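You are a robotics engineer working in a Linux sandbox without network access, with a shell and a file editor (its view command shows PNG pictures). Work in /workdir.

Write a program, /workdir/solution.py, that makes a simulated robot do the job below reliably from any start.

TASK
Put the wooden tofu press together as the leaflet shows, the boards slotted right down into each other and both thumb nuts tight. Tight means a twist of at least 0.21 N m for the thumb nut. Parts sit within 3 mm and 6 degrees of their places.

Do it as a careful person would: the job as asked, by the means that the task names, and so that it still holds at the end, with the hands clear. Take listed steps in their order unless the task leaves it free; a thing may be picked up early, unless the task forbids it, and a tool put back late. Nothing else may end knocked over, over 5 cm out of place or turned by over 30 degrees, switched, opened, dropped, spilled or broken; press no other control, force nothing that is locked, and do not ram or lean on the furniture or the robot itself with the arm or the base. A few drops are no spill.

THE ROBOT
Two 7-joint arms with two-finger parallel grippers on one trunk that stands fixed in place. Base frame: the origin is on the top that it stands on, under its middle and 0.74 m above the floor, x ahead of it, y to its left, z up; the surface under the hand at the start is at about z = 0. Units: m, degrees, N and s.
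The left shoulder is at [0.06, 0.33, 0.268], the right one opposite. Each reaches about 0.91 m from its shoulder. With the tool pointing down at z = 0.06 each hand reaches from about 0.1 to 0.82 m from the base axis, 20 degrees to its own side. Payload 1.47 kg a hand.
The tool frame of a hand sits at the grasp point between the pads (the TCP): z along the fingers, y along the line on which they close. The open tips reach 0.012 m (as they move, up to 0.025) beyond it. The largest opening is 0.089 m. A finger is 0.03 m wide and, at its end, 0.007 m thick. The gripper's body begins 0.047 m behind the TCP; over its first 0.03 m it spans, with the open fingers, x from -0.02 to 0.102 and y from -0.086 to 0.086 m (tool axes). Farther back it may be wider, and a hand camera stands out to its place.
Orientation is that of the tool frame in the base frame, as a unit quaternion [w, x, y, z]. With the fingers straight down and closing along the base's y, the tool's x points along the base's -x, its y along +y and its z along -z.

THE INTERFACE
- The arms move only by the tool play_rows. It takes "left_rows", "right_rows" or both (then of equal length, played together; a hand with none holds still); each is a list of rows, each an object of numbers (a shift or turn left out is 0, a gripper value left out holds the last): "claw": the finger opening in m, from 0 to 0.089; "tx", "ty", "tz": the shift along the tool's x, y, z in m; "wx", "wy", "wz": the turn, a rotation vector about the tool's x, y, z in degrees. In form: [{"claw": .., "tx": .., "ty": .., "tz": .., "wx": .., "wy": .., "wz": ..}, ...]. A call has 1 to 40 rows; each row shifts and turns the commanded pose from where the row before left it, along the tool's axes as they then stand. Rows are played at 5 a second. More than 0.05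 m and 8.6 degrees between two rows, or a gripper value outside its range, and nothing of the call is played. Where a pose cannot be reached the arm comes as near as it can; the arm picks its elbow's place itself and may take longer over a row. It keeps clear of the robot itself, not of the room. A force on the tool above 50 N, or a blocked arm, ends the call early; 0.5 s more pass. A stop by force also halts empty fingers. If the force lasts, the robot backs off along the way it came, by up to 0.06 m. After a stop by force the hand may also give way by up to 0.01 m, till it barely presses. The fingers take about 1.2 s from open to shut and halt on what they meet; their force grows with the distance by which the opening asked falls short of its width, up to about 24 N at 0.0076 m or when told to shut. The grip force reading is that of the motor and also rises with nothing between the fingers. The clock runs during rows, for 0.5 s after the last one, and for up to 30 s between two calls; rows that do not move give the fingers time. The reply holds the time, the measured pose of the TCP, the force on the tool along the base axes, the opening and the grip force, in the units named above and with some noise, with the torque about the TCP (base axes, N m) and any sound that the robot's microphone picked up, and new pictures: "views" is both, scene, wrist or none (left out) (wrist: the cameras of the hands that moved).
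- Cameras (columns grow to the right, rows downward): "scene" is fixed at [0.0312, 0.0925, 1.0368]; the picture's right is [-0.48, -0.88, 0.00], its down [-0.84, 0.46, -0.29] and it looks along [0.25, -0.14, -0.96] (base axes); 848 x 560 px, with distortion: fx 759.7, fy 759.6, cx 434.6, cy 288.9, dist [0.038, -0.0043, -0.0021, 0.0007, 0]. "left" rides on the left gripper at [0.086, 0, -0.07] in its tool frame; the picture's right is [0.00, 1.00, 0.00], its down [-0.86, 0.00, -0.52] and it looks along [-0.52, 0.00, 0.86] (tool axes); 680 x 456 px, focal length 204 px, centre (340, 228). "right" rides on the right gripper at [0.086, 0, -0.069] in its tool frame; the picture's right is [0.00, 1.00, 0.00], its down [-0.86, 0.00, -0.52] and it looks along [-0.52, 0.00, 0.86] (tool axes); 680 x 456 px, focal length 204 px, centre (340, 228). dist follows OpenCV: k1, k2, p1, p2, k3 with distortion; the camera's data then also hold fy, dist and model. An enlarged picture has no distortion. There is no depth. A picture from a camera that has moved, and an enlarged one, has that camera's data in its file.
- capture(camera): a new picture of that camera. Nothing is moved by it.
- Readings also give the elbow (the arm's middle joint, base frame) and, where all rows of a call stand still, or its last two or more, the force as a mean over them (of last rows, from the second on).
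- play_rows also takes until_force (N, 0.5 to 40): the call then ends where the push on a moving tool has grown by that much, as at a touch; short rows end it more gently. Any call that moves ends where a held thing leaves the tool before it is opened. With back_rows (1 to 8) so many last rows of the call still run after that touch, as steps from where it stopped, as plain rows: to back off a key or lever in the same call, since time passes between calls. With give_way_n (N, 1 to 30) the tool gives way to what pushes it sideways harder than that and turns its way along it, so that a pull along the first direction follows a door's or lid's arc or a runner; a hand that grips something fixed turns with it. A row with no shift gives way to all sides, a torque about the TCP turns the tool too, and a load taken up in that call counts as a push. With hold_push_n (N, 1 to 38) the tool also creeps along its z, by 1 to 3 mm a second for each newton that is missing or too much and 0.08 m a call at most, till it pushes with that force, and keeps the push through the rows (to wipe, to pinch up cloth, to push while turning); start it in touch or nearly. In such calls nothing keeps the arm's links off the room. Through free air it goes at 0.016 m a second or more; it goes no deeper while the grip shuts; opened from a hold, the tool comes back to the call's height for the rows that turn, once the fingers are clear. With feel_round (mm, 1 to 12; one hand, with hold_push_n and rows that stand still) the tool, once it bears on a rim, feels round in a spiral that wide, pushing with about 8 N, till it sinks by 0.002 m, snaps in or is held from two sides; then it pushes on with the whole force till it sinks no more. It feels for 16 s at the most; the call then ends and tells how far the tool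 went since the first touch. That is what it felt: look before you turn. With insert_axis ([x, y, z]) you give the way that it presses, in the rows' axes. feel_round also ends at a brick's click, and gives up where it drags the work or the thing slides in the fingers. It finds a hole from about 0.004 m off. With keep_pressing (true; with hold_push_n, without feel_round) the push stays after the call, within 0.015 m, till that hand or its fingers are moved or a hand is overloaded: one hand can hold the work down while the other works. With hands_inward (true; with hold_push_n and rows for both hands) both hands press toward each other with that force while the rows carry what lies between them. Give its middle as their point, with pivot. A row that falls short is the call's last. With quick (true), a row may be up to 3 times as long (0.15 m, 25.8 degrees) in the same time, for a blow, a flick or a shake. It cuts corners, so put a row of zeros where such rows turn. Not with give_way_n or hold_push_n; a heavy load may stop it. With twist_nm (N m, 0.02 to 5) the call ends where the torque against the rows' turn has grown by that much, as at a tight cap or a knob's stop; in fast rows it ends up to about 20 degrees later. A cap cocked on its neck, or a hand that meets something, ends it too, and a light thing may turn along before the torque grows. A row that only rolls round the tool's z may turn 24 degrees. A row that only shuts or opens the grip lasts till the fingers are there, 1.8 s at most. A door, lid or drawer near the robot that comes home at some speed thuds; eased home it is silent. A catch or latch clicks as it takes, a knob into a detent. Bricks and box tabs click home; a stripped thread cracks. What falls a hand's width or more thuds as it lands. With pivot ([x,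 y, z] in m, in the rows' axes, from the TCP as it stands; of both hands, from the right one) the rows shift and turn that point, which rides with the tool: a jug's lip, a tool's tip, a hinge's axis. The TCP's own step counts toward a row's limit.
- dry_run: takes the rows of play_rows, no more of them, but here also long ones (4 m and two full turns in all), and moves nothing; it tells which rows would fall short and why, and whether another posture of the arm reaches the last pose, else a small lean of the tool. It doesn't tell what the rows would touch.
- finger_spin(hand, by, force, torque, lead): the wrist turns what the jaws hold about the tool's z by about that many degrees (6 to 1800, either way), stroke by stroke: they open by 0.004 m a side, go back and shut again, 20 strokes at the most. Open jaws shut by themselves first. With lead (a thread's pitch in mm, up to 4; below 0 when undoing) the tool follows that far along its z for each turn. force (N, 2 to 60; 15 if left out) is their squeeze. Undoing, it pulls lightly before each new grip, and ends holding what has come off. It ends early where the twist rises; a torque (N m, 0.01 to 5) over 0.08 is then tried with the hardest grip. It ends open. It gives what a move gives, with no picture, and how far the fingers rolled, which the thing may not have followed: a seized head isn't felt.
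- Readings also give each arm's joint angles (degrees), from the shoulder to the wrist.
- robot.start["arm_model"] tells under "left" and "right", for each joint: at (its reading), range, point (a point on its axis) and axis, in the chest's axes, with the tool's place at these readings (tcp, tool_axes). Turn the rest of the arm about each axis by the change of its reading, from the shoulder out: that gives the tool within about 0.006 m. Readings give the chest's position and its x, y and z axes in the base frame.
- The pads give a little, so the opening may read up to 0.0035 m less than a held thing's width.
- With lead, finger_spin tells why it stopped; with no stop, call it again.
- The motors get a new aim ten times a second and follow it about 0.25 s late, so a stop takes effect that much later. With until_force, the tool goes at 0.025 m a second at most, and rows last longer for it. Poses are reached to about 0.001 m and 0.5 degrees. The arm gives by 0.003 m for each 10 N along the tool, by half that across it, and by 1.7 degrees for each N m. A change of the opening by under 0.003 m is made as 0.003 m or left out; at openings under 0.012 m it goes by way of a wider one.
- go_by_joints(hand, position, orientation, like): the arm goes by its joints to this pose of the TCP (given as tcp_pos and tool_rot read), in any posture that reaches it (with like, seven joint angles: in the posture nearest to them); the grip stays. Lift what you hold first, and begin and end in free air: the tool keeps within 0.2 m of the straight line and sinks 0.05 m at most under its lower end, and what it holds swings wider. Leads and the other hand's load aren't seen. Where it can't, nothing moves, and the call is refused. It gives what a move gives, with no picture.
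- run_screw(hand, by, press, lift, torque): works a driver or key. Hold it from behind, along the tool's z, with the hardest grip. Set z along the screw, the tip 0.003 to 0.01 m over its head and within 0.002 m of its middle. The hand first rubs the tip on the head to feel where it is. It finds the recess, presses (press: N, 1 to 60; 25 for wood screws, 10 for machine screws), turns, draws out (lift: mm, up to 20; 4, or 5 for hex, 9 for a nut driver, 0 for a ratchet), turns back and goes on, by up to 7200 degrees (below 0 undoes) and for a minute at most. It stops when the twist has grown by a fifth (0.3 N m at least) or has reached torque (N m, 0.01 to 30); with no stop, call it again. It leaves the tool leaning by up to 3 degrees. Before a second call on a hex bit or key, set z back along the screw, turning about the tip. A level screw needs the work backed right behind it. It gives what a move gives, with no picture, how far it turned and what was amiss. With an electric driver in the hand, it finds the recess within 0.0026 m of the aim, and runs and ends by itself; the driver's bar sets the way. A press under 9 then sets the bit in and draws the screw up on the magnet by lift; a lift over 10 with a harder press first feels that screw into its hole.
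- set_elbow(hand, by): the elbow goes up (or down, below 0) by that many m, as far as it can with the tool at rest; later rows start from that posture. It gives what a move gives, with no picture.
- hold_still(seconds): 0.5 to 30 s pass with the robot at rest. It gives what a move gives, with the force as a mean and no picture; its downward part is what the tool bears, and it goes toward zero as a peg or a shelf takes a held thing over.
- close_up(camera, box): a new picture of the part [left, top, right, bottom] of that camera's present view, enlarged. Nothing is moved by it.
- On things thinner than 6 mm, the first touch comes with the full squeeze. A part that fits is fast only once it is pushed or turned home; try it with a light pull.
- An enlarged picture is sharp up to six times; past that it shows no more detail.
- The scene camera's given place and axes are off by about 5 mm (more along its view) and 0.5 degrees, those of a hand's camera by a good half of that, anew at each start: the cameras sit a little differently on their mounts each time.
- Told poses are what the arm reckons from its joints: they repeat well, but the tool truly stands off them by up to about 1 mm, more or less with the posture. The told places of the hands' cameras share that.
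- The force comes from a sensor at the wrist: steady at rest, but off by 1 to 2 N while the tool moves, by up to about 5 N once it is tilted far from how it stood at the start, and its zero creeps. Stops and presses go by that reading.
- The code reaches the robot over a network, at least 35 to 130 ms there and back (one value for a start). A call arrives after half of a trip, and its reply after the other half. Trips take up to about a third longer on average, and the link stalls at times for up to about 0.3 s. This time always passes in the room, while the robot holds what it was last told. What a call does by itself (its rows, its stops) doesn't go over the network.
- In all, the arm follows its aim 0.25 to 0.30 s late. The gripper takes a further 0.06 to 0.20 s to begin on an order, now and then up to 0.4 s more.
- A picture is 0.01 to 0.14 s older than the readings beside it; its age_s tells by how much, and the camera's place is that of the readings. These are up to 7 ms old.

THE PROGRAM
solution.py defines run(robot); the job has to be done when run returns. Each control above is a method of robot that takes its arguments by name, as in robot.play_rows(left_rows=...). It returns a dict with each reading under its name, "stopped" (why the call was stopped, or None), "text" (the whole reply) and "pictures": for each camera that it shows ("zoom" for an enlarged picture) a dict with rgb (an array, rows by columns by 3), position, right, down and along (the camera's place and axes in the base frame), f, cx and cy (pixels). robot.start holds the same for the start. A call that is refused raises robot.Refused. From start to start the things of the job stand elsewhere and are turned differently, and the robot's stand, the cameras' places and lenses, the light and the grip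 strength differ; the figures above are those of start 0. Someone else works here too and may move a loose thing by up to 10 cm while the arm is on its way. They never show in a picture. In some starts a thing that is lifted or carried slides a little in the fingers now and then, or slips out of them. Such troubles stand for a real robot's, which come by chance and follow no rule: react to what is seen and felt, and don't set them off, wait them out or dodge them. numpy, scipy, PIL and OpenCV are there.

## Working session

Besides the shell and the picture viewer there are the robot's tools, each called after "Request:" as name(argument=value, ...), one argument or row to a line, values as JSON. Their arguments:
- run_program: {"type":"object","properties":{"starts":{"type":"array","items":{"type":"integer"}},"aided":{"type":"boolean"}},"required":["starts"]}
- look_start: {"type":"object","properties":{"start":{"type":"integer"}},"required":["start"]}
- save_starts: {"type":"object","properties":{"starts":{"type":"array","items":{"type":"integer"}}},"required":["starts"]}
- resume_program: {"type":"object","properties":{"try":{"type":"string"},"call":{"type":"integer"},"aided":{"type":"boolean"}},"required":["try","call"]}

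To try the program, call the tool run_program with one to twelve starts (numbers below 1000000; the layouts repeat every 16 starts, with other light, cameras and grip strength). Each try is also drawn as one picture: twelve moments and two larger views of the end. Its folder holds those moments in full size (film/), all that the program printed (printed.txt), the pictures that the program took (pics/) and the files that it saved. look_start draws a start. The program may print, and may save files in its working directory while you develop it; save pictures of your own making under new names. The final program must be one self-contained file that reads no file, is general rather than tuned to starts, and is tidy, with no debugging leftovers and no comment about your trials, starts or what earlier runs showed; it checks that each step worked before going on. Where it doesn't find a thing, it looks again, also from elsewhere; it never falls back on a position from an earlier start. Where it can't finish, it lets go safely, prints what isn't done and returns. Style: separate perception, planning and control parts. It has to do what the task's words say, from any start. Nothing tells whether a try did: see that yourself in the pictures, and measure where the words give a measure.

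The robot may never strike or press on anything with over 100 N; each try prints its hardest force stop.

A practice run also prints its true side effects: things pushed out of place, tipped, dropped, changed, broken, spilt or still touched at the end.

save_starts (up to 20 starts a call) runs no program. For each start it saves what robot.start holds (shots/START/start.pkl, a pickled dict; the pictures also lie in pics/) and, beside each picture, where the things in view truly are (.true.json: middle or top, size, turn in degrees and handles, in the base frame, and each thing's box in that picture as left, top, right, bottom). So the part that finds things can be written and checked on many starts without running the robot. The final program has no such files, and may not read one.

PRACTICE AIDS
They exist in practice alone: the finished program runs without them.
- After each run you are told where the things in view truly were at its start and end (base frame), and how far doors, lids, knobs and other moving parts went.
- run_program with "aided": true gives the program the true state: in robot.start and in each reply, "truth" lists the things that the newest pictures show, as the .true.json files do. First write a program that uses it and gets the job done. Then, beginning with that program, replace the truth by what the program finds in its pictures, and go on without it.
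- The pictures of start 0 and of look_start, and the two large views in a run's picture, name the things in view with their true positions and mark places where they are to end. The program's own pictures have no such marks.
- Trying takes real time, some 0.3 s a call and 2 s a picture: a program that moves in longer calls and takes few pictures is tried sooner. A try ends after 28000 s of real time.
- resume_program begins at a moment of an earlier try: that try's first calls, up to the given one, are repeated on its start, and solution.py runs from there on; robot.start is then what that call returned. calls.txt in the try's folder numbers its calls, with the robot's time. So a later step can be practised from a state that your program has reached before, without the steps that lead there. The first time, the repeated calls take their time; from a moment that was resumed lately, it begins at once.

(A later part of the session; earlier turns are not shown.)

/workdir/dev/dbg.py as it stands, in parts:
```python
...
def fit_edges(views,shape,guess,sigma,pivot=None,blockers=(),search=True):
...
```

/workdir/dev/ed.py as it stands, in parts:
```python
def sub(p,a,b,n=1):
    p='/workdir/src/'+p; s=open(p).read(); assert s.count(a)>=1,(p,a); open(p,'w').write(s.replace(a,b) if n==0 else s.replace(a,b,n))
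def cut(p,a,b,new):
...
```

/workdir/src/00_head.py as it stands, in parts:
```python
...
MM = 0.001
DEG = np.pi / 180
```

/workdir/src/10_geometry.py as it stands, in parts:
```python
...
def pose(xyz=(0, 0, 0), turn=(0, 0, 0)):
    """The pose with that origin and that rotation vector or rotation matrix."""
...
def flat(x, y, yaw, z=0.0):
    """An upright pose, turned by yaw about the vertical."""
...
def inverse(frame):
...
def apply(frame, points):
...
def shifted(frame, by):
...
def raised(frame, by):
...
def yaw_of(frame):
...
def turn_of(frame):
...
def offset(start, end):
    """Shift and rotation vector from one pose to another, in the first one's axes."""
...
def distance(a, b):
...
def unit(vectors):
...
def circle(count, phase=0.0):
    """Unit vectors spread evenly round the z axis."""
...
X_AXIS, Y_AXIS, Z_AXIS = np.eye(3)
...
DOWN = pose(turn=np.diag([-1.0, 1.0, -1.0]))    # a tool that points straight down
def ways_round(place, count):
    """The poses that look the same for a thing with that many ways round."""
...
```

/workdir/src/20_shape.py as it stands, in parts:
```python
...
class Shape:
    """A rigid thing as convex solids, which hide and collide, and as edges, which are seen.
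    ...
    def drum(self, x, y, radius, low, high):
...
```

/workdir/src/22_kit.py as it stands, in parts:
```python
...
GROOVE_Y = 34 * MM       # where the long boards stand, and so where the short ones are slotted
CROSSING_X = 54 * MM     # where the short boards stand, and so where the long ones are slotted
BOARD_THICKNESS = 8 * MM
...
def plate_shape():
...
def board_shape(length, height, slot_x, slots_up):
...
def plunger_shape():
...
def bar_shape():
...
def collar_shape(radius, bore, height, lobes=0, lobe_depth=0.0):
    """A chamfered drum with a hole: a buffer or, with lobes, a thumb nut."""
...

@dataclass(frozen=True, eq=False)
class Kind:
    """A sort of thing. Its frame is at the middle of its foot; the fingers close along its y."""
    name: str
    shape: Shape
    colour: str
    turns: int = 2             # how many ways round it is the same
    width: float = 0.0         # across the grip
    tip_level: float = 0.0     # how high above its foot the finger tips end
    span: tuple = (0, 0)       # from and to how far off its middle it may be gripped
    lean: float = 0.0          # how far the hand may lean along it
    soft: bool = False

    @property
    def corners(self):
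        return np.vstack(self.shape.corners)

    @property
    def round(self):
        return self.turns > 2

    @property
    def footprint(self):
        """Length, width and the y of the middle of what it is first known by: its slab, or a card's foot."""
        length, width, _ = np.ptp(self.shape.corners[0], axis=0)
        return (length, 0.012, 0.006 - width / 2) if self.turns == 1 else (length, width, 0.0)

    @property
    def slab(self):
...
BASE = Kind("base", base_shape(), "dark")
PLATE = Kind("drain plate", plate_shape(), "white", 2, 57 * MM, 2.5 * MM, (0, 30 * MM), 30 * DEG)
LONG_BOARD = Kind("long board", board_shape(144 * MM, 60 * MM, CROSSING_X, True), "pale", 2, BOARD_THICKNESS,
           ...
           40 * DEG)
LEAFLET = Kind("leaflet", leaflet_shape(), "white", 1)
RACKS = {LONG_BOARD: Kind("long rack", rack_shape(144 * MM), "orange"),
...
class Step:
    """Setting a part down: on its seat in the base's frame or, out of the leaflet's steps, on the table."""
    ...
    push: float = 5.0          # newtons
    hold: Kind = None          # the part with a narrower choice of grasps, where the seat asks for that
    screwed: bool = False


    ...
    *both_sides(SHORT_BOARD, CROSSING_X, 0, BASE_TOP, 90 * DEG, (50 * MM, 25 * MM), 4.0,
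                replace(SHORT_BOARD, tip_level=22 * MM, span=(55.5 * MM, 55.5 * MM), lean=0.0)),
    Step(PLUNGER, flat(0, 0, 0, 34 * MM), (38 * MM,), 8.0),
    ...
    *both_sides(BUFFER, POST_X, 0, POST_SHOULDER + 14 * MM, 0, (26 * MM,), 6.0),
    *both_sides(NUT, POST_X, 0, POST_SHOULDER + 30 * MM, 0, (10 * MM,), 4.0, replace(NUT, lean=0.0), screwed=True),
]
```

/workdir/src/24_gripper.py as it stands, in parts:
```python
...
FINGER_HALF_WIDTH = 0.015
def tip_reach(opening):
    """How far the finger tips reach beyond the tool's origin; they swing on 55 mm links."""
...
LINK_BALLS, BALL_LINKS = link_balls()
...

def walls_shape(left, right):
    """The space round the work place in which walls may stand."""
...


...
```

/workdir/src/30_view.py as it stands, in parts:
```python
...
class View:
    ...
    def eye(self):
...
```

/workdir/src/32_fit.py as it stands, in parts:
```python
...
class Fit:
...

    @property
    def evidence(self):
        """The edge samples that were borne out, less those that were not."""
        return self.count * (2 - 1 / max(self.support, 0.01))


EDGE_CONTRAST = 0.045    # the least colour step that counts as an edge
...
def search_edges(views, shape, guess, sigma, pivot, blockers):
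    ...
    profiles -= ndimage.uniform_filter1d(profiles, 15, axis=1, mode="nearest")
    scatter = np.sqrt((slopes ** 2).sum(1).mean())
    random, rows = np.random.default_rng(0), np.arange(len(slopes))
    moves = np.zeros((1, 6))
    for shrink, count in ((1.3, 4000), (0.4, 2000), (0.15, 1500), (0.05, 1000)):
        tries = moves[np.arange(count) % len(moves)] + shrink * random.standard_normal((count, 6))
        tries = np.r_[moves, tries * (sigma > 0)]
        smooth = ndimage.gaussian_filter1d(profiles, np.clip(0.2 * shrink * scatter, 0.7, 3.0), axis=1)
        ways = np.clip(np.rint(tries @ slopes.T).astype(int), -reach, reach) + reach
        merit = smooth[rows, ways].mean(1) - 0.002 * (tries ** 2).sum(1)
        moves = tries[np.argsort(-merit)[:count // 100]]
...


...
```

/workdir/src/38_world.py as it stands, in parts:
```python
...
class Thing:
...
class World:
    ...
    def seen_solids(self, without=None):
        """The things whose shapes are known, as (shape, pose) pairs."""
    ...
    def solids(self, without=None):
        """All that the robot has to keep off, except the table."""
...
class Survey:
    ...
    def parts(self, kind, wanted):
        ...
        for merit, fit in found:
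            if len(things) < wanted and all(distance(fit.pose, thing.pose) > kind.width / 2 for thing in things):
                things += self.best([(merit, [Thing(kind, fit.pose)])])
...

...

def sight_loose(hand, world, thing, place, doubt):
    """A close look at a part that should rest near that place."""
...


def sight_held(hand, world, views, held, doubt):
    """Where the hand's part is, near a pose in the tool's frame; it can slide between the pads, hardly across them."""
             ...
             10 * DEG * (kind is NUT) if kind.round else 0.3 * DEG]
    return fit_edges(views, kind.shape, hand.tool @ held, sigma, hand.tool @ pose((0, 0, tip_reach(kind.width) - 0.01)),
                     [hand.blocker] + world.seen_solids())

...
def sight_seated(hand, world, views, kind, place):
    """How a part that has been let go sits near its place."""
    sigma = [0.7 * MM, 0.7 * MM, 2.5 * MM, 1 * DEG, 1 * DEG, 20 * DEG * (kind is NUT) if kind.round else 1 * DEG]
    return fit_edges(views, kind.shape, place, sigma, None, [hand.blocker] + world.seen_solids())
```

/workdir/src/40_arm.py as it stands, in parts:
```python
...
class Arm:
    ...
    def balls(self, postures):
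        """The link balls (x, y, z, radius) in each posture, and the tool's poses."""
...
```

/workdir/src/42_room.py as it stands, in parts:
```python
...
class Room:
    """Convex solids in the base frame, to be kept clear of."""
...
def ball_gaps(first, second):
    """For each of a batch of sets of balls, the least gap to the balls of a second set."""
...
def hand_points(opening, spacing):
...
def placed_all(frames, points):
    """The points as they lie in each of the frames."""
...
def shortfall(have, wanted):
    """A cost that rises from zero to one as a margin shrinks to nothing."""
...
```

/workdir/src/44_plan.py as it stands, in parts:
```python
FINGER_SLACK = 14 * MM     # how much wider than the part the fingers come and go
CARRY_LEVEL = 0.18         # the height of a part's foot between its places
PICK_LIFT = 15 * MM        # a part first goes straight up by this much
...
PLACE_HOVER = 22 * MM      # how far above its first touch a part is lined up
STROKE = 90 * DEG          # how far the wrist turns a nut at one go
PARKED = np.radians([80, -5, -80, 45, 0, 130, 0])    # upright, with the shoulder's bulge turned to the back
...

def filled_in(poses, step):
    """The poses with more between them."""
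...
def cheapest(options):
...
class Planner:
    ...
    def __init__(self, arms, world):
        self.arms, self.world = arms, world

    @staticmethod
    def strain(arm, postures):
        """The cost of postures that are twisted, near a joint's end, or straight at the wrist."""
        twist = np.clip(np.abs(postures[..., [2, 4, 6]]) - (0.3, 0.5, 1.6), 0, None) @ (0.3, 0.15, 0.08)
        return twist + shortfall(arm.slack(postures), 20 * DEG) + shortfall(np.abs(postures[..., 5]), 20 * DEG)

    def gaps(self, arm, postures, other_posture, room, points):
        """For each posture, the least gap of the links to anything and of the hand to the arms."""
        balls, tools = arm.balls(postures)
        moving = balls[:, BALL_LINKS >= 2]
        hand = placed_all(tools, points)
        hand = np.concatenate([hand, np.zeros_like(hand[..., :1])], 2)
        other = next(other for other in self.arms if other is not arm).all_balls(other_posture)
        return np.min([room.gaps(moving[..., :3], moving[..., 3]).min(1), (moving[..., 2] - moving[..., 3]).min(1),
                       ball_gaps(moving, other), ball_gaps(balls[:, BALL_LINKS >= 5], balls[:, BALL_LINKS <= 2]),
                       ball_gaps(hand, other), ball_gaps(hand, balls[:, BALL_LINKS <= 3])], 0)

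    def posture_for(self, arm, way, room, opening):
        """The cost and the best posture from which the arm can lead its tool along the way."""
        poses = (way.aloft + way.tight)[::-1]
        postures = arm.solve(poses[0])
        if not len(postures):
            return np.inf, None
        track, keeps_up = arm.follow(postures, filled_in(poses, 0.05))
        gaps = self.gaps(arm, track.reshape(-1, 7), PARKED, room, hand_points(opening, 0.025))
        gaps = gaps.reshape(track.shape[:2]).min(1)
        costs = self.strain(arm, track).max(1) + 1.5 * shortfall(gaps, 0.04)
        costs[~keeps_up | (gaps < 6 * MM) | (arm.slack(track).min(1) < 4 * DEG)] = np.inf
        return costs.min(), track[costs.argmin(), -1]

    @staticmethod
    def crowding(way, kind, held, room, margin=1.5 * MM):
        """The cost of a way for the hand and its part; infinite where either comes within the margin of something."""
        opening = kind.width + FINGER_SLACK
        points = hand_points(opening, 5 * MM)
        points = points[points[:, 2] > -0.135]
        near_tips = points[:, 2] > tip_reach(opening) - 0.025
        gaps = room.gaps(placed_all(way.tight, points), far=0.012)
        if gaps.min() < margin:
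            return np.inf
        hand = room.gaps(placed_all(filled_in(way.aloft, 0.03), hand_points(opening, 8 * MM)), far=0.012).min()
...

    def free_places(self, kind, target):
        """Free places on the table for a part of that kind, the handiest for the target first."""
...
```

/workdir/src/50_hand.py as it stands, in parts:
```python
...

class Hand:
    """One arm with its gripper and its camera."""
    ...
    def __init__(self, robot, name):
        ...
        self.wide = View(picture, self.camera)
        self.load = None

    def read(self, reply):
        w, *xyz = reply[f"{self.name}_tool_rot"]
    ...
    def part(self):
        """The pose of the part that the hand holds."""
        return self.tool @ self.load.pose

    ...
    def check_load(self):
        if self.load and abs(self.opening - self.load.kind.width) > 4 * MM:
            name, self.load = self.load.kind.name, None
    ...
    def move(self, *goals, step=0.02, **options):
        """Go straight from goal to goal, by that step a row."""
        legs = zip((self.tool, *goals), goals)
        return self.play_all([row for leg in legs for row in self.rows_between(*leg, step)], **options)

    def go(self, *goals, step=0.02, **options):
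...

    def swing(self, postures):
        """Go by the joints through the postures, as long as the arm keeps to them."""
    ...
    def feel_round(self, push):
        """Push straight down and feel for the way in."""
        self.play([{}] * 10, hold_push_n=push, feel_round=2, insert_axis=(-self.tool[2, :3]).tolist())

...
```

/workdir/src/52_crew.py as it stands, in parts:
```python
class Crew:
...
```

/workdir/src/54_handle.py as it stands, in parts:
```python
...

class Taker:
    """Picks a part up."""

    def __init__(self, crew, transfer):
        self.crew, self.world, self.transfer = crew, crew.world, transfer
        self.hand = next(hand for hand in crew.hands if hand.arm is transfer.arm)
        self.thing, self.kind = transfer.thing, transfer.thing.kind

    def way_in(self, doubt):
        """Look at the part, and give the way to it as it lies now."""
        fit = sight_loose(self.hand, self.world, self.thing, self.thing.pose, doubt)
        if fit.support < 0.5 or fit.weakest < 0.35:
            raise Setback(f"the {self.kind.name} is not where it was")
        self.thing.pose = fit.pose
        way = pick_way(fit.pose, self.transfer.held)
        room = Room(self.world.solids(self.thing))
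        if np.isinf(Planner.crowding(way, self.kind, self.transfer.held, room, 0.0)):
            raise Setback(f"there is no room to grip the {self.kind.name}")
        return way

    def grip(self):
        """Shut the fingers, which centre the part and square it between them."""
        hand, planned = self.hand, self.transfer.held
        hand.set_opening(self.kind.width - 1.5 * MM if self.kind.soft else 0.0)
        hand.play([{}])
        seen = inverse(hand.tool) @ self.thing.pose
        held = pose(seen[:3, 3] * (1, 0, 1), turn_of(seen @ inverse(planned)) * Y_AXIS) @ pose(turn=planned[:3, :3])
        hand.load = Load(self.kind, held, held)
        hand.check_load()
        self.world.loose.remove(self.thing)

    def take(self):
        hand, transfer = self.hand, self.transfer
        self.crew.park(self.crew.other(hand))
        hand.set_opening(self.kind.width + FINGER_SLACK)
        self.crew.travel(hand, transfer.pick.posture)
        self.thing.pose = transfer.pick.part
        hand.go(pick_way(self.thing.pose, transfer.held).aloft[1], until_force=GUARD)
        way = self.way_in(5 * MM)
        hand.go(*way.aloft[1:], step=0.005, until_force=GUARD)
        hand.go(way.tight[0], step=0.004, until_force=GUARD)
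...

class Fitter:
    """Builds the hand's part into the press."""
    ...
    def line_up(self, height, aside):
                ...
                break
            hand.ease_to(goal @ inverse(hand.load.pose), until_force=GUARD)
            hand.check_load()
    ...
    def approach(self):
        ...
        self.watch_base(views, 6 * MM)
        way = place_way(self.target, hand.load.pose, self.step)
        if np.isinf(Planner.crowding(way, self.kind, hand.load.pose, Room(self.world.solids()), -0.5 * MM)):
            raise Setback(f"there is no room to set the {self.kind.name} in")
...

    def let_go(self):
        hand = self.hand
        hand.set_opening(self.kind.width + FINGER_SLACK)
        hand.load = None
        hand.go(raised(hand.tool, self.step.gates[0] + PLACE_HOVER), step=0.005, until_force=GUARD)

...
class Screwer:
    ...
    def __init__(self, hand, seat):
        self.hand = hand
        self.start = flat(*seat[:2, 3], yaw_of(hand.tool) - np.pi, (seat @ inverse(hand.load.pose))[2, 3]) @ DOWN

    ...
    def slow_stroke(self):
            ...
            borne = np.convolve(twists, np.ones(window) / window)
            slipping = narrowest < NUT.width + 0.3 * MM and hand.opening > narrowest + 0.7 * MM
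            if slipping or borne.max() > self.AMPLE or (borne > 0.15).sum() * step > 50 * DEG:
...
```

```bash
cd /workdir && cp -r src src_v1 && cat dev/ed.py && cat > /tmp/e.py <<'EOF'
exec(open('/workdir/dev/ed.py').read())
import os; os.chdir('/workdir')
# ---- kit
cut('src/22_kit.py','@dataclass(frozen=True, eq=False)\nclass Kind:','    @property\n    def corners','''@dataclass(frozen=True, eq=False)
class Hold:
    """How a resting part is gripped from above, across the y of a frame at the middle of its foot."""
    width: float
    tip_level: float                # how high above the foot the finger tips end
    span: tuple = (0, 0)            # from and to how far off the middle
    lean: float = 30 * DEG          # how far the hand may lean along x
    rest: np.ndarray = field(default_factory=pose)    # the part's pose in that frame
    cost: float = 0.0


def side_holds(thickness, height, span):
    """The holds on a slab that lies on one of its long sides."""
    rest = pose((0, height / 2, thickness / 2), (90 * DEG, 0, 0))
    return tuple(Hold(height, 2 * MM, span, 10 * DEG, way @ rest) for way in ways_round(pose(), 2))


@dataclass(frozen=True, eq=False)
class Kind:
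    """A sort of thing. Its frame is at the middle of its foot."""
    name: str
    shape: Shape
    colour: str
    turns: int = 2             # how many ways round it is the same
    holds: tuple = ()
    soft: bool = False

''')
cut('src/22_kit.py','PLATE = Kind(','LEAFLET = Kind','''PLATE = Kind("drain plate", plate_shape(), "white", 2, (Hold(57 * MM, 2.5 * MM, (0, 30 * MM)),))
LONG_BOARD = Kind("long board", board_shape(144 * MM, 60 * MM, CROSSING_X, True), "pale", 2,
                  (Hold(BOARD_THICKNESS, 35 * MM, (0, 25 * MM)),
                   *side_holds(BOARD_THICKNESS, 60 * MM, (25 * MM, 35 * MM))))
SHORT_BOARD = Kind("short board", board_shape(104 * MM, 50 * MM, GROOVE_Y, False), "orange", 2,
                   (Hold(BOARD_THICKNESS, 25 * MM, (0, 40 * MM)), *side_holds(BOARD_THICKNESS, 50 * MM, (0, 20 * MM))))
PLUNGER = Kind("plunger", plunger_shape(), "pale", 2,
               (Hold(22 * MM, 41 * MM, (0, 10 * MM)), Hold(60 * MM, 30 * MM, (0, 0), 45 * DEG, flat(0, 0, 90 * DEG), 3)))
BAR = Kind("press bar", bar_shape(), "dark", 2,
           (Hold(28 * MM, 2.5 * MM, (0, 30 * MM)), *side_holds(28 * MM, 14 * MM, (30 * MM, 50 * MM))))
BUFFER = Kind("buffer", collar_shape(11 * MM, 4.6 * MM, 16 * MM), "green", 8, (Hold(22 * MM, 3 * MM, lean=40 * DEG),),
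              soft=True)
NUT = Kind("thumb nut", collar_shape(16 * MM, 4.35 * MM, 18 * MM, 8, 0.065), "black", 8,
           (Hold(31 * MM, 3 * MM, lean=40 * DEG),))
''')
sub('src/22_kit.py','    hold: Kind = None          # the part with a narrower choice of grasps, where the seat asks for that\n','    holds: tuple = ()          # a narrower choice than the part\'s own, where the seat asks for that\n')
sub('src/22_kit.py','replace(SHORT_BOARD, tip_level=22 * MM, span=(55.5 * MM, 55.5 * MM), lean=0.0)),','(Hold(BOARD_THICKNESS, 22 * MM, (55.5 * MM, 55.5 * MM), 0.0),)),')
sub('src/22_kit.py','0, (10 * MM,), 4.0, replace(NUT, lean=0.0), screwed=True),','0, (10 * MM,), 4.0, (replace(NUT.holds[0], lean=0.0),),\n                screwed=True),')
# ---- fit
sub('src/32_fit.py','''    scatter = np.sqrt((slopes ** 2).sum(1).mean())
''','''    scatter = np.sqrt((slopes ** 2).sum(1).mean())
    # The few samples that alone tell about some freedom get a louder voice.
    leverage = (slopes @ np.linalg.inv(slopes.T @ slopes + np.eye(6)) * slopes).sum(1)
    votes = (leverage / leverage.sum() + 1 / len(slopes)) / 2
''')
sub('src/32_fit.py','''        tries = np.r_[moves, tries * (sigma > 0)]
''','''        tries = np.where(random.random((count, 6)) < 0.1, 1.3 * random.standard_normal((count, 6)), tries)
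        tries = np.r_[moves, tries * (sigma > 0)]
''')
sub('src/32_fit.py','merit = smooth[rows, ways].mean(1) -','merit = smooth[rows, ways] @ votes -')
sub('src/32_fit.py','''    @property
    def evidence(self):''','''    @property
    def quality(self):
        return (self.support + self.weakest) / 2

    @property
    def evidence(self):''')
EOF
python3 /tmp/e.py
```

```text
def sub(p,a,b,n=1):
    p='/workdir/src/'+p; s=open(p).read(); assert s.count(a)>=1,(p,a); open(p,'w').write(s.replace(a,b) if n==0 else s.replace(a,b,n))
def cut(p,a,b,new):
    p='/workdir/src/'+p; s=open(p).read(); i=s.index(a); j=s.index(b,i) if b else len(s); open(p,'w').write(s[:i]+new+s[j:])Traceback (most recent call last):
  File "/tmp/e.py", line 4, in <module>
    cut('src/22_kit.py','@dataclass(frozen=True, eq=False)\nclass Kind:','    @property\n    def corners','''@dataclass(frozen=True, eq=False)
    ~~~^^^^^^^^^^^^^^^^^^^^^^^^^^^^^^^^^^^^^^^^^^^^^^^^^^^^^^^^^^^^^^^^^^^^^^^^^^^^^^^^^^^^^^^^^^^^^^^^^^^^^^^^^^^^^^^^^^^^^^^^^^^^^^^^^^^^^^^
    class Hold:
    ^^^^^^^^^^^
    ...<24 lines>...
    
    
    ''')
    ^^^^
  File "<string>", line 4, in cut
FileNotFoundError: [Errno 2] No such file or directory: '/workdir/src/src/22_kit.py'
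```

```bash
cd /workdir && sed -i "s#'src/#'#g; s#Hold(60 \* MM, 30 \* MM#Hold(60 * MM, 14 * MM#" /tmp/e.py && python3 /tmp/e.py && cat > /tmp/e.py <<'EOF'
exec(open('/workdir/dev/ed.py').read())
P='44_plan.py'
cut(P,'@dataclass\nclass Way:','def filled_in','''@dataclass(frozen=True, eq=False)
class Grasp:
    """A part between the fingers; with no width, shut finger tips rest on it."""
    kind: Kind
    width: float
    held: np.ndarray    # the part's pose in the tool's frame
    cost: float = 0.0

    @property
    def opening(self):
        return self.width + FINGER_SLACK if self.width else 0.0

    def tool_at(self, part):
        return part @ inverse(self.held)


@dataclass
class Way:
    """Tool poses: those that lead in from free air, and those at the goal, where room is tight."""
    aloft: list
    tight: list


@dataclass
class Reach:
    """The posture from which an arm goes in to a part's pose."""
    cost: float
    posture: np.ndarray
    part: np.ndarray


@dataclass
class Transfer:
    """How one arm takes a thing or, with a shift, slides it over the table."""
    cost: float
    arm: Arm
    thing: Thing
    grasp: Grasp
    pick: Reach
    shift: np.ndarray = None


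def leaning_tool(lean, width, x, tip_level):
    """The tool from above that pinches at that x, with the lowest edge of its tips at that level."""
    tool = DOWN @ pose(turn=(0, lean, 0))
    downhill = -np.sign(tool[2, 0])
    pinch_x = min(abs(lean) / (30 * DEG), 1) * 8 * MM if width else FINGER_HALF_WIDTH
    pinch, lowest = (apply(tool, (downhill * out, 0, tip_reach(width))) for out in (pinch_x, FINGER_HALF_WIDTH))
    return shifted(tool, (x - pinch[0], 0, tip_level - lowest[2]))


@functools.cache
def grasps(kind, holds=()):
    """The ways to grip a part by these holds or by all of its own, the plainest first."""
    options = []
    for hold in holds or kind.holds:
        leans = np.arange(-hold.lean, hold.lean + 1e-6, 10 * DEG if kind.round else 5 * DEG)
        shifts = np.arange(hold.span[0], hold.span[1] + 1e-6, 5 * MM)
        for lean, shift, shallow in itertools.product(leans, np.union1d(-shifts, shifts), (False, True)):
            tool = leaning_tool(lean, hold.width, shift, hold.tip_level + 2.5 * MM * shallow)
            unseen = shift < -kind.footprint[0] / 2    # all of the part lies behind the fingers, as the camera sees it
            cost = hold.cost + abs(lean) / (50 * DEG) + (abs(shift) - hold.span[0]) / 0.06 + 3 * unseen + 2 * shallow
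            options.append(Grasp(kind, hold.width, inverse(tool) @ hold.rest, cost))
    return sorted(options, key=lambda grasp: grasp.cost)


def touches(thing):
    """The ways to set the shut finger tips on the middle of a thing's top."""
    corners = apply(thing.pose, thing.kind.corners)
    middle = (corners.min(0) + corners.max(0)) / 2
    for lean, yaw in itertools.product(np.array([0, -15, 15, -30, 30]) * DEG, np.arange(0, 360, 45) * DEG):
        tool = flat(*middle[:2], yaw) @ leaning_tool(lean, 0.0, 0.0, corners[:, 2].max())
        yield Grasp(thing.kind, 0.0, inverse(tool) @ thing.pose, abs(lean) / (50 * DEG))


def aloft(tool, grasp):
    return raised(tool, max(CARRY_LEVEL - (tool @ grasp.held)[2, 3], 0.02))


def pick_way(source, grasp):
    grip = grasp.tool_at(source)
    lifted = shifted(grip, PICK_LIFT * unit(Z_AXIS - grip[2, 1] * grip[:3, 1]))
    hover = lifted @ pose((0, 0, -PICK_HOVER))
    return Way([aloft(hover, grasp), hover, lifted], [grip])


def slide_way(source, grasp, shift):
    way = pick_way(source, grasp)
    return Way(way.aloft, [shifted(way.tight[0], share * shift) for share in np.linspace(0, 1, 5)])


def place_way(target, grasp, step):
    hover = raised(grasp.tool_at(target), step.gates[0] + PLACE_HOVER)
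    rolls = np.linspace(0, 1.25 * STROKE, 6) if step.screwed else [0.0]
    return Way([aloft(hover, grasp), hover], [grasp.tool_at(target @ flat(0, 0, -roll)) for roll in rolls])


''')
sub(P,'''        self.arms, self.world = arms, world
''','''        self.arms, self.world = arms, world
        self.tried = []    # tool poses that have been gone for; a second try prefers another
''')
sub(P,'''                       ball_gaps(hand, other), ball_gaps(hand, balls[:, BALL_LINKS <= 3])], 0)
''','''                       ball_gaps(hand, other), ball_gaps(hand, balls[:, BALL_LINKS <= 3]),
                       ball_gaps(hand, self.pedestals) - PEDESTAL_MARGIN], 0)
''')
sub(P,'''        self.tried = []''','''        self.pedestals = np.vstack([arm.balls(PARKED[None])[0][0, BALL_LINKS == 0][1:] for arm in arms])
        self.tried = []''')
sub(P,'STROKE = 90','PEDESTAL_MARGIN = 25 * MM  # the robot keeps its hands this much further from the arms\' pedestals\nSTEEPEST = 60 * DEG        # the most that a tool leans at a part\'s place\nSTROKE = 90')
cut(P,'    @staticmethod\n    def crowding','    def free_places','''    @staticmethod
    def crowding(way, grasp, room, margin=1.5 * MM):
        """The cost of a way for the hand and its part; infinite where either comes within the margin of something."""
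        if way.tight[0][2, 2] > -np.cos(STEEPEST):
            return np.inf
        points = hand_points(grasp.opening, 5 * MM)
        points = points[points[:, 2] > -0.135]
        near_tips = points[:, 2] > tip_reach(grasp.opening) - 0.025
        gaps = room.gaps(placed_all(way.tight, points), far=0.012)
        if gaps.min() < margin or apply(way.tight[0], points)[:, 2].min() < margin - MM:
            return np.inf
        hand = room.gaps(placed_all(filled_in(way.aloft, 0.03), hand_points(grasp.opening, 8 * MM)), far=0.012).min()
        parts = [tool @ grasp.held for tool in filled_in(way.aloft, 0.015) + way.tight]
        part = room.gaps(placed_all(parts, grasp.kind.shape.skin(8 * MM))).min(1)
        if hand < margin or part.min() < min(margin, part[-len(way.tight)] - MM):
            return np.inf
        return 3 * shortfall(min((gaps + 7 * MM * near_tips).min(), hand), 0.011)

    def ways_in(self, grasp, places, room, make_way, margin=1.5 * MM):
        """For each of the part's poses, (the way's cost, that pose, the way), the cheapest first."""
        options = []
        for part in places:
            way = make_way(part, grasp)
            tries = sum(np.abs(offset(tool, way.tight[0]) / np.repeat([12 * MM, 12 * DEG], 3)).max() < 1
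                        for tool in self.tried)
            options.append((self.crowding(way, grasp, room, margin) + tries, part, way))
        return sorted(options, key=lambda option: option[0])

    def reach(self, arm, grasp, options, room):
        """The cheapest of the ways in for one arm, if it has one."""
        best = None
        for crowding, part, way in options:
            if crowding + 0.05 >= (best.cost if best else np.inf):
                break
            cost, posture = self.posture_for(arm, way, room, grasp.opening)
            cost += crowding + max(0.0, -arm.side * part[1, 3])
            if cost < (best.cost if best else np.inf):
                best = Reach(cost, posture, part)
        return best

    def placing(self, arm, grasp, step, target):
        """How the arm sets down the part that it holds, if it can."""
        if step.screwed and grasp.held[2, 2] > -np.cos(8 * DEG):
            return None
        room, make_way = Room(self.world.solids()), functools.partial(place_way, step=step)
        options = self.ways_in(grasp, ways_round(target, step.kind.turns), room, make_way, 0.0)
        return self.reach(arm, grasp, options, room)

    def transfer(self, thing, step, target):
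        """The best way to take the thing from where it is to the target."""
        room, best = Room(self.world.solids(thing)), None
        sources, targets = (ways_round(place, thing.kind.turns) for place in (thing.pose, target))
        for grasp in grasps(thing.kind, step.holds):
            bound = best.cost - grasp.cost - 0.1 if best else np.inf
            if bound < 0.15:
                break
            picks = self.ways_in(grasp, sources, room, pick_way)
            if picks[0][0] >= bound:
                continue
            places = self.ways_in(grasp, targets, room, functools.partial(place_way, step=step))
            for arm in self.arms if picks[0][0] + places[0][0] < bound else []:
                pick = self.reach(arm, grasp, picks, room)
                place = pick and self.reach(arm, grasp, places, room)
                if place:
                    best = cheapest([best, Transfer(grasp.cost + pick.cost + place.cost, arm, thing, grasp, pick)])
        return best

    def picks(self, thing):
        """Ways to take the thing up, wherever it is to go; those with the plainest grasps come first."""
        room = Room(self.world.solids(thing))
        for grasp in grasps(thing.kind):
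            options = self.ways_in(grasp, ways_round(thing.pose, thing.kind.turns), room, pick_way)
            for arm in self.arms:
                pick = self.reach(arm, grasp, options, room)
                if pick:
                    yield Transfer(grasp.cost + pick.cost, arm, thing, grasp, pick)

    def slide(self, thing):
        """How a flat thing that no grasp gets at is slid to where there is more room."""
        room = Room(self.world.solids(thing) + [(self.pedestal_room, np.eye(4))])
        skin = apply(thing.pose, thing.kind.shape.skin(8 * MM))
        shifts = [length * way for length in (0.04, 0.07, 0.1) for way in circle(16)]
        gaps = np.array([room.gaps(skin + np.linspace(0, shift, 9)[:, None]).min(1) for shift in shifts])
        merits = gaps[:, -1] - 0.1 * np.linalg.norm(shifts, axis=1)
        free = (gaps.min(1) > np.minimum(3 * MM, gaps[:, 0] - MM)) & (gaps[:, -1] > gaps[:, 0] + 5 * MM)
        room = Room(self.world.solids(thing))
        for shift in [shifts[i] for i in np.argsort(-merits) if free[i]][:10]:
            options, make_way = [], functools.partial(slide_way, shift=shift)
            for grasp, arm in itertools.product(touches(thing), self.arms):
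                reach = self.reach(arm, grasp, self.ways_in(grasp, [thing.pose], room, make_way), room)
                options.append(reach and Transfer(grasp.cost + reach.cost, arm, thing, grasp, reach, shift))
            if any(options):
                return cheapest(options)
        return None

''')
EOF
python3 /tmp/e.py; grep -n "\.width\|\.hold\b\|\.held\|load\.\|Load" src/3*.py src/5*.py src/6*.py | wc -l
```

```text
36
```

```bash
cd /workdir && cat > /tmp/e.py <<'EOF'
exec(open('/workdir/dev/ed.py').read())
P='44_plan.py'
sub(P,"PEDESTAL_MARGIN = 25 * MM  # the robot keeps its hands this much further from the arms' pedestals\n","")
sub(P,"        self.pedestals = np.vstack([arm.balls(PARKED[None])[0][0, BALL_LINKS == 0][1:] for arm in arms])\n",
"        self.pedestals = Room([(pedestal_shape(), flat(*arm.shoulder[:2], 0)) for arm in arms])\n")
sub(P,"ball_gaps(hand, self.pedestals) - PEDESTAL_MARGIN], 0)","self.pedestals.gaps(hand[..., :3]).min(1)], 0)")
sub('24_gripper.py','def walls_shape','''def pedestal_shape():
    """The space round an arm's foot that the robot does not let a hand enter."""
    shape = Shape()
    shape.drum(0, 0, 0.077, 0, 0.17)
    return shape


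def walls_shape''')
cut(P,'    def picks','    def free_places','''    def picks(self, thing, source, most=np.inf):
        """Ways to take the thing up from a source, by grasps that cost that much at most, the plainest first."""
        room = Room(self.world.solids(thing))
        for grasp in itertools.takewhile(lambda grasp: grasp.cost < most, grasps(thing.kind)):
            options = self.ways_in(grasp, ways_round(source, thing.kind.turns), room, pick_way)
            for arm in self.arms:
                pick = self.reach(arm, grasp, options, room)
                if pick:
                    yield Transfer(grasp.cost + pick.cost, arm, thing, grasp, pick)

    def slides(self, thing, shift):
        """Ways to slide a thing by that shift, if nothing is in its way and it can be taken up from there."""
        room = Room(self.world.solids(thing))
        sweep = apply(thing.pose, thing.kind.shape.skin(8 * MM)) + np.linspace(0, shift, 9)[:, None]
        gaps = np.minimum(room.gaps(sweep), self.pedestals.gaps(sweep)).min(1)
        free = gaps.min() > min(3 * MM, gaps[0] - MM)
        pick = free and next(self.picks(thing, shifted(thing.pose, shift), 0.3), None)
        for grasp in touches(thing) if pick else []:
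            options = self.ways_in(grasp, [thing.pose], room, functools.partial(slide_way, shift=shift))
            for arm in self.arms:
                reach = self.reach(arm, grasp, options, room)
                if reach:
                    yield Transfer(grasp.cost + reach.cost + pick.cost, arm, thing, grasp, reach, shift)

    def slide(self, thing):
        """The best of the shortest ways to slide a flat thing, which no grasp gets at, to where there is room."""
        for length in (0.05, 0.08, 0.12) if thing.kind is not PLUNGER else ():
            best = cheapest(option for way in circle(12) for option in self.slides(thing, length * way))
            if best:
                return best
        return None

''')
H='50_hand.py'
cut(H,'@dataclass\nclass Load','class Hand:','')
sub(H,'''        self.load = None

    def read''','''        self.load = None     # the grasp in which it holds a part, as last seen
        self.taken = None    # that part's pose in the tool's frame as it was taken, or after it last slid

    def read''')
sub(H,'self.load.pose','self.load.held',0)
sub(H,'self.load.kind.width','self.load.width')
sub(H,'''        """Go straight from goal to goal, by that step a row."""
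        legs = zip((self.tool, *goals), goals)
        return self.play_all([row for leg in legs for row in self.rows_between(*leg, step)], **options)
''','''        """Go straight from goal to goal, by that step a row; tells whether the tool got there."""
        legs = zip((self.tool, *goals), goals)
        rows = [row for leg in legs for row in self.rows_between(*leg, step)]
        return self.play_all(rows, **options) and distance(self.tool, goals[-1]) < 5 * MM
''')
W='38_world.py'
sub(W,'> kind.width / 2 for thing','> kind.footprint[1] / 2\n                                            for thing')
sub(W,'''    return fit_edges(views, kind.shape, hand.tool @ held, sigma, hand.tool @ pose((0, 0, tip_reach(kind.width) - 0.01)),
                     [hand.blocker] + world.seen_solids())''','''    pinch = hand.tool @ pose((0, 0, tip_reach(hand.load.width) - 0.01))
    return fit_edges(views, kind.shape, hand.tool @ held, sigma, pinch, [hand.blocker] + world.seen_solids())''')
sub(W,"sigma = [0.7 * MM, 0.7 * MM, 2.5 * MM, 1 * DEG,","sigma = [1.2 * MM, 1.2 * MM, 2.5 * MM, 1 * DEG,")
D='54_handle.py'
cut(D,'class Taker:','class Fitter:','''class Taker:
    """Picks a part up, or slides it over the table."""

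    SLIDING_PUSH = 6.0    # N

    def __init__(self, crew, transfer):
        self.crew, self.world, self.transfer = crew, crew.world, transfer
        self.hand = next(hand for hand in crew.hands if hand.arm is transfer.arm)
        self.thing, self.kind, self.grasp = transfer.thing, transfer.thing.kind, transfer.grasp

    def way_in(self, doubt):
        """Look at the part, and give the way to it as it lies now."""
        fit = sight_loose(self.hand, self.world, self.thing, doubt)
        if fit.support < 0.5 or fit.quality < 0.45:
            raise Setback(f"the {self.kind.name} is not where it was")
        self.thing.pose = fit.pose
        way = pick_way(fit.pose, self.grasp)
        if np.isinf(Planner.crowding(way, self.grasp, Room(self.world.solids(self.thing)), 0.0)):
            raise Setback(f"there is no room to grip the {self.kind.name}")
        return way

    def come_near(self):
        """Bring the hand to just above the part; gives the way on from there."""
        hand, pick = self.hand, self.transfer.pick
        way = pick_way(pick.part, self.grasp)
        self.crew.planner.tried.append(way.tight[0])
        hand.set_opening(self.grasp.opening)
        self.crew.travel(hand, pick.posture)
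        self.thing.pose = pick.part
        hand.go(way.aloft[1], until_force=GUARD)
        way = self.way_in(5 * MM)
        hand.go(*way.aloft[1:], step=0.005, until_force=GUARD)
        return way

    def grip(self):
        """Shut the fingers, which centre the part and square it between them."""
        hand, planned = self.hand, self.grasp.held
        hand.set_opening(self.grasp.width - 1.5 * MM if self.kind.soft else 0.0)
        hand.play([{}])
        seen = inverse(hand.tool) @ self.thing.pose
        hand.taken = pose(np.where(Y_AXIS, planned[:3, 3], seen[:3, 3]),
                          turn_of(seen @ inverse(planned)) * Y_AXIS) @ pose(turn=planned[:3, :3])
        hand.load = replace(self.grasp, held=hand.taken)
        hand.check_load()
        self.world.loose.remove(self.thing)

    def take(self):
        hand = self.hand
        hand.go(self.come_near().tight[0], step=0.004, until_force=GUARD)
        way = self.way_in(2 * MM)
        if distance(hand.tool, way.tight[0]) > 1.2 * MM:
            hand.ease_to(way.tight[0], until_force=GUARD)
        self.grip()
        top, hover, lifted = pick_way(hand.part, hand.load).aloft
        hand.go(lifted, step=0.005)
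        hand.go(hover, top)
        watch_load(hand, self.world, [hand.look_at(apply(hand.part, self.kind.corners))])

    def slide(self):
        hand, shift = self.hand, self.transfer.shift
        if hand.move(raised(self.come_near().tight[0], -4 * MM), step=0.002, until_force=3):
            raise Setback(f"the finger tips do not meet the {self.kind.name}")
        pushing, start = {"hold_push_n": self.SLIDING_PUSH, "insert_axis": hand.downward}, hand.tool
        hand.play([{}] * 5, **pushing)
        hand.move(shifted(hand.tool, shift), step=0.003, **pushing)
        self.thing.pose = shifted(self.thing.pose, (hand.tool - start)[:3, 3] * (1, 1, 0))
        hand.rise()


def watch_load(hand, world, views):
    """See how the hand holds its part now; it is taken to have slid only if that fits clearly better."""
    load = hand.load
    fit, slid = sight_held(hand, world, views, hand.taken, 0.5 * MM), sight_held(hand, world, views, load.held, 6 * MM)
    if slid.quality > fit.quality + 0.12 and slid.support > fit.support:
        fit, hand.taken = slid, inverse(hand.tool) @ slid.pose
    if fit.support < 0.35 and load.kind.soft:
        hand.load = None
        raise Setback(f"the {load.kind.name} is not between the fingers")
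    hand.load = replace(load, held=inverse(hand.tool) @ fit.pose)


def set_down(crew, hand, reach):
    """Stand the hand's part on the table."""
    crew.travel(hand, reach.posture)
    watch_load(hand, crew.world, [hand.look_at(apply(hand.part, hand.load.kind.corners))])
    grasp = hand.load
    way = place_way(reach.part, grasp, Step(grasp.kind, None))
    hand.go(*way.aloft, until_force=GUARD)
    hand.move(raised(way.tight[0], -3 * MM), step=0.002, until_force=3)
    hand.check_load()
    crew.world.loose.append(Thing(grasp.kind, flat(*hand.part[:2, 3], yaw_of(hand.part))))
    hand.let_go()
    hand.go(*pick_way(hand.tool @ grasp.held, grasp).aloft[::-1], step=0.01)


''')
sub(H,'''    def swing(self''','''    def let_go(self):
        self.set_opening(self.load.opening)
        self.load = None

    def swing(self''')
sub(H,'''    @property
    def blockers(self)''','''    @property
    def downward(self):
        """The way straight down, in the tool's axes."""
        return (-self.tool[2, :3]).tolist()

    @property
    def blockers(self)''')
sub(H,'insert_axis=(-self.tool[2, :3]).tolist()','insert_axis=self.downward')
sub(D,'hand.ease_to(goal @ inverse(hand.load.pose),','hand.ease_to(hand.load.tool_at(goal),')
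sub(D,'way = place_way(self.target, hand.load.pose, self.step)','way = place_way(self.target, hand.load, self.step)\n        self.crew.planner.tried.append(way.tight[0])')
sub(D,'Planner.crowding(way, self.kind, hand.load.pose, Room','Planner.crowding(way, hand.load, Room')
sub(D,'(seat @ inverse(hand.load.pose))[2, 3]','hand.load.tool_at(seat)[2, 3]')
sub(D,'NUT.width','NUT.holds[0].width')
cut(W,'def sight_loose','def sight_held','''def sight_loose(hand, world, thing, doubt):
    """A close look at a part that should rest near its known place."""
    kind, place = thing.kind, thing.pose
    view = hand.look_at(apply(place, kind.corners), 2 * doubt + 4 * MM)
    sigma = [doubt, doubt, 1 * MM, 0, 0, 20 * DEG * (kind is NUT) if kind.round else doubt / 0.12]
    return fit_edges([view], kind.shape, place, sigma, flat(*place[:2, 3], 0, place[2, 3]),
                     [hand.blocker] + world.seen_solids(thing))


''')
EOF
python3 /tmp/e.py; grep -n "\.width\|\.hold\b\|load\.pose\|Load" src/3*.py src/5*.py src/6*.py
```

```text
src/38_world.py:128:    pinch = hand.tool @ pose((0, 0, tip_reach(hand.load.width) - 0.01))
src/50_hand.py:66:        if self.load and abs(self.opening - self.load.width) > 4 * MM:
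src/54_handle.py:41:        hand.set_opening(self.grasp.width - 1.5 * MM if self.kind.soft else 0.0)
src/54_handle.py:190:        hand.set_opening(self.kind.width + FINGER_SLACK)
src/54_handle.py:275:            slipping = narrowest < NUT.holds[0].width + 0.3 * MM and hand.opening > narrowest + 0.7 * MM
src/60_job.py:36:            reach = self.planner.placing(hand.arm, hand.load.pose, Step(kind, None), place)
src/60_job.py:47:            reach = self.planner.placing(hand.arm, hand.load.pose, step, target)
```

```bash
cd /workdir && for f in runs/03[01]_start*/log.txt; do awk '/-- FIT/{k=$5" "$6} /lowered -3/{ if (k=="short board") printf "%s ", $0 "\n"}' $f | sed 's/.*lowered -3: \[//; s/\].*//' | awk '{printf "%s(%s,%s) ", $3,$1,$2}'; echo " $f" $(grep -c PRESSED $f); done
```

```text
19.6(-0.88,0.02) 23.63(-5.71,-0.41) 29.88(-0.11,0.06) 30.21(-2.5,0.42) 29.91(-0.72,0.43) 30.08(-1.79,-0.38) 0.13(0.59,-0.37) 0.72(-0.08,0.13) (,)  runs/030_start49/log.txt 0
-0.68(0.22,0.12) -0.23(-0.15,0.12) (,)  runs/030_start50/log.txt 0
-0.56(0.16,-0.09) -0.02(0.02,-0.68) (,)  runs/030_start51/log.txt 0
0.11(-0.48,-0.34) -0.37(-0.29,0.4) (,)  runs/030_start52/log.txt 0
22.48(-0.46,-0.25) -0.13(-0.47,0.32) (,)  runs/031_start53/log.txt 1
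-0.12(0.43,-0.14) -0.51(-0.09,0.09) (,)  runs/031_start54/log.txt 0
21.88(-0.13,0.02) 0.1(-0.47,-0.71) (,)  runs/031_start55/log.txt 1
-0.3(-0.35,-0.32) -0.4(-0.32,-0.39) (,)  runs/031_start56/log.txt 0
-0.57(0.55,-0.04) -0.29(0.41,-0.52) (,)  runs/031_start57/log.txt 0
 runs/031_start58/log.txt 0
24.07(-0.13,-0.25) (,)  runs/031_start59/log.txt 1
22.09(-0.3,-0.29) -0.48(0.08,-0.29) (,)  runs/031_start60/log.txt 1
-0.45(-0.23,0.23) -0.66(0.91,-0.08) (,)  runs/031_start61/log.txt 0
0.73(0.06,-0.11) 0.02(-0.15,0.12) (,)  runs/031_start62/log.txt 0
 runs/031_start63/log.txt 0
0.15(0.56,0.67) 2.3(-0.09,-0.22) (,)  runs/031_start64/log.txt 0
```

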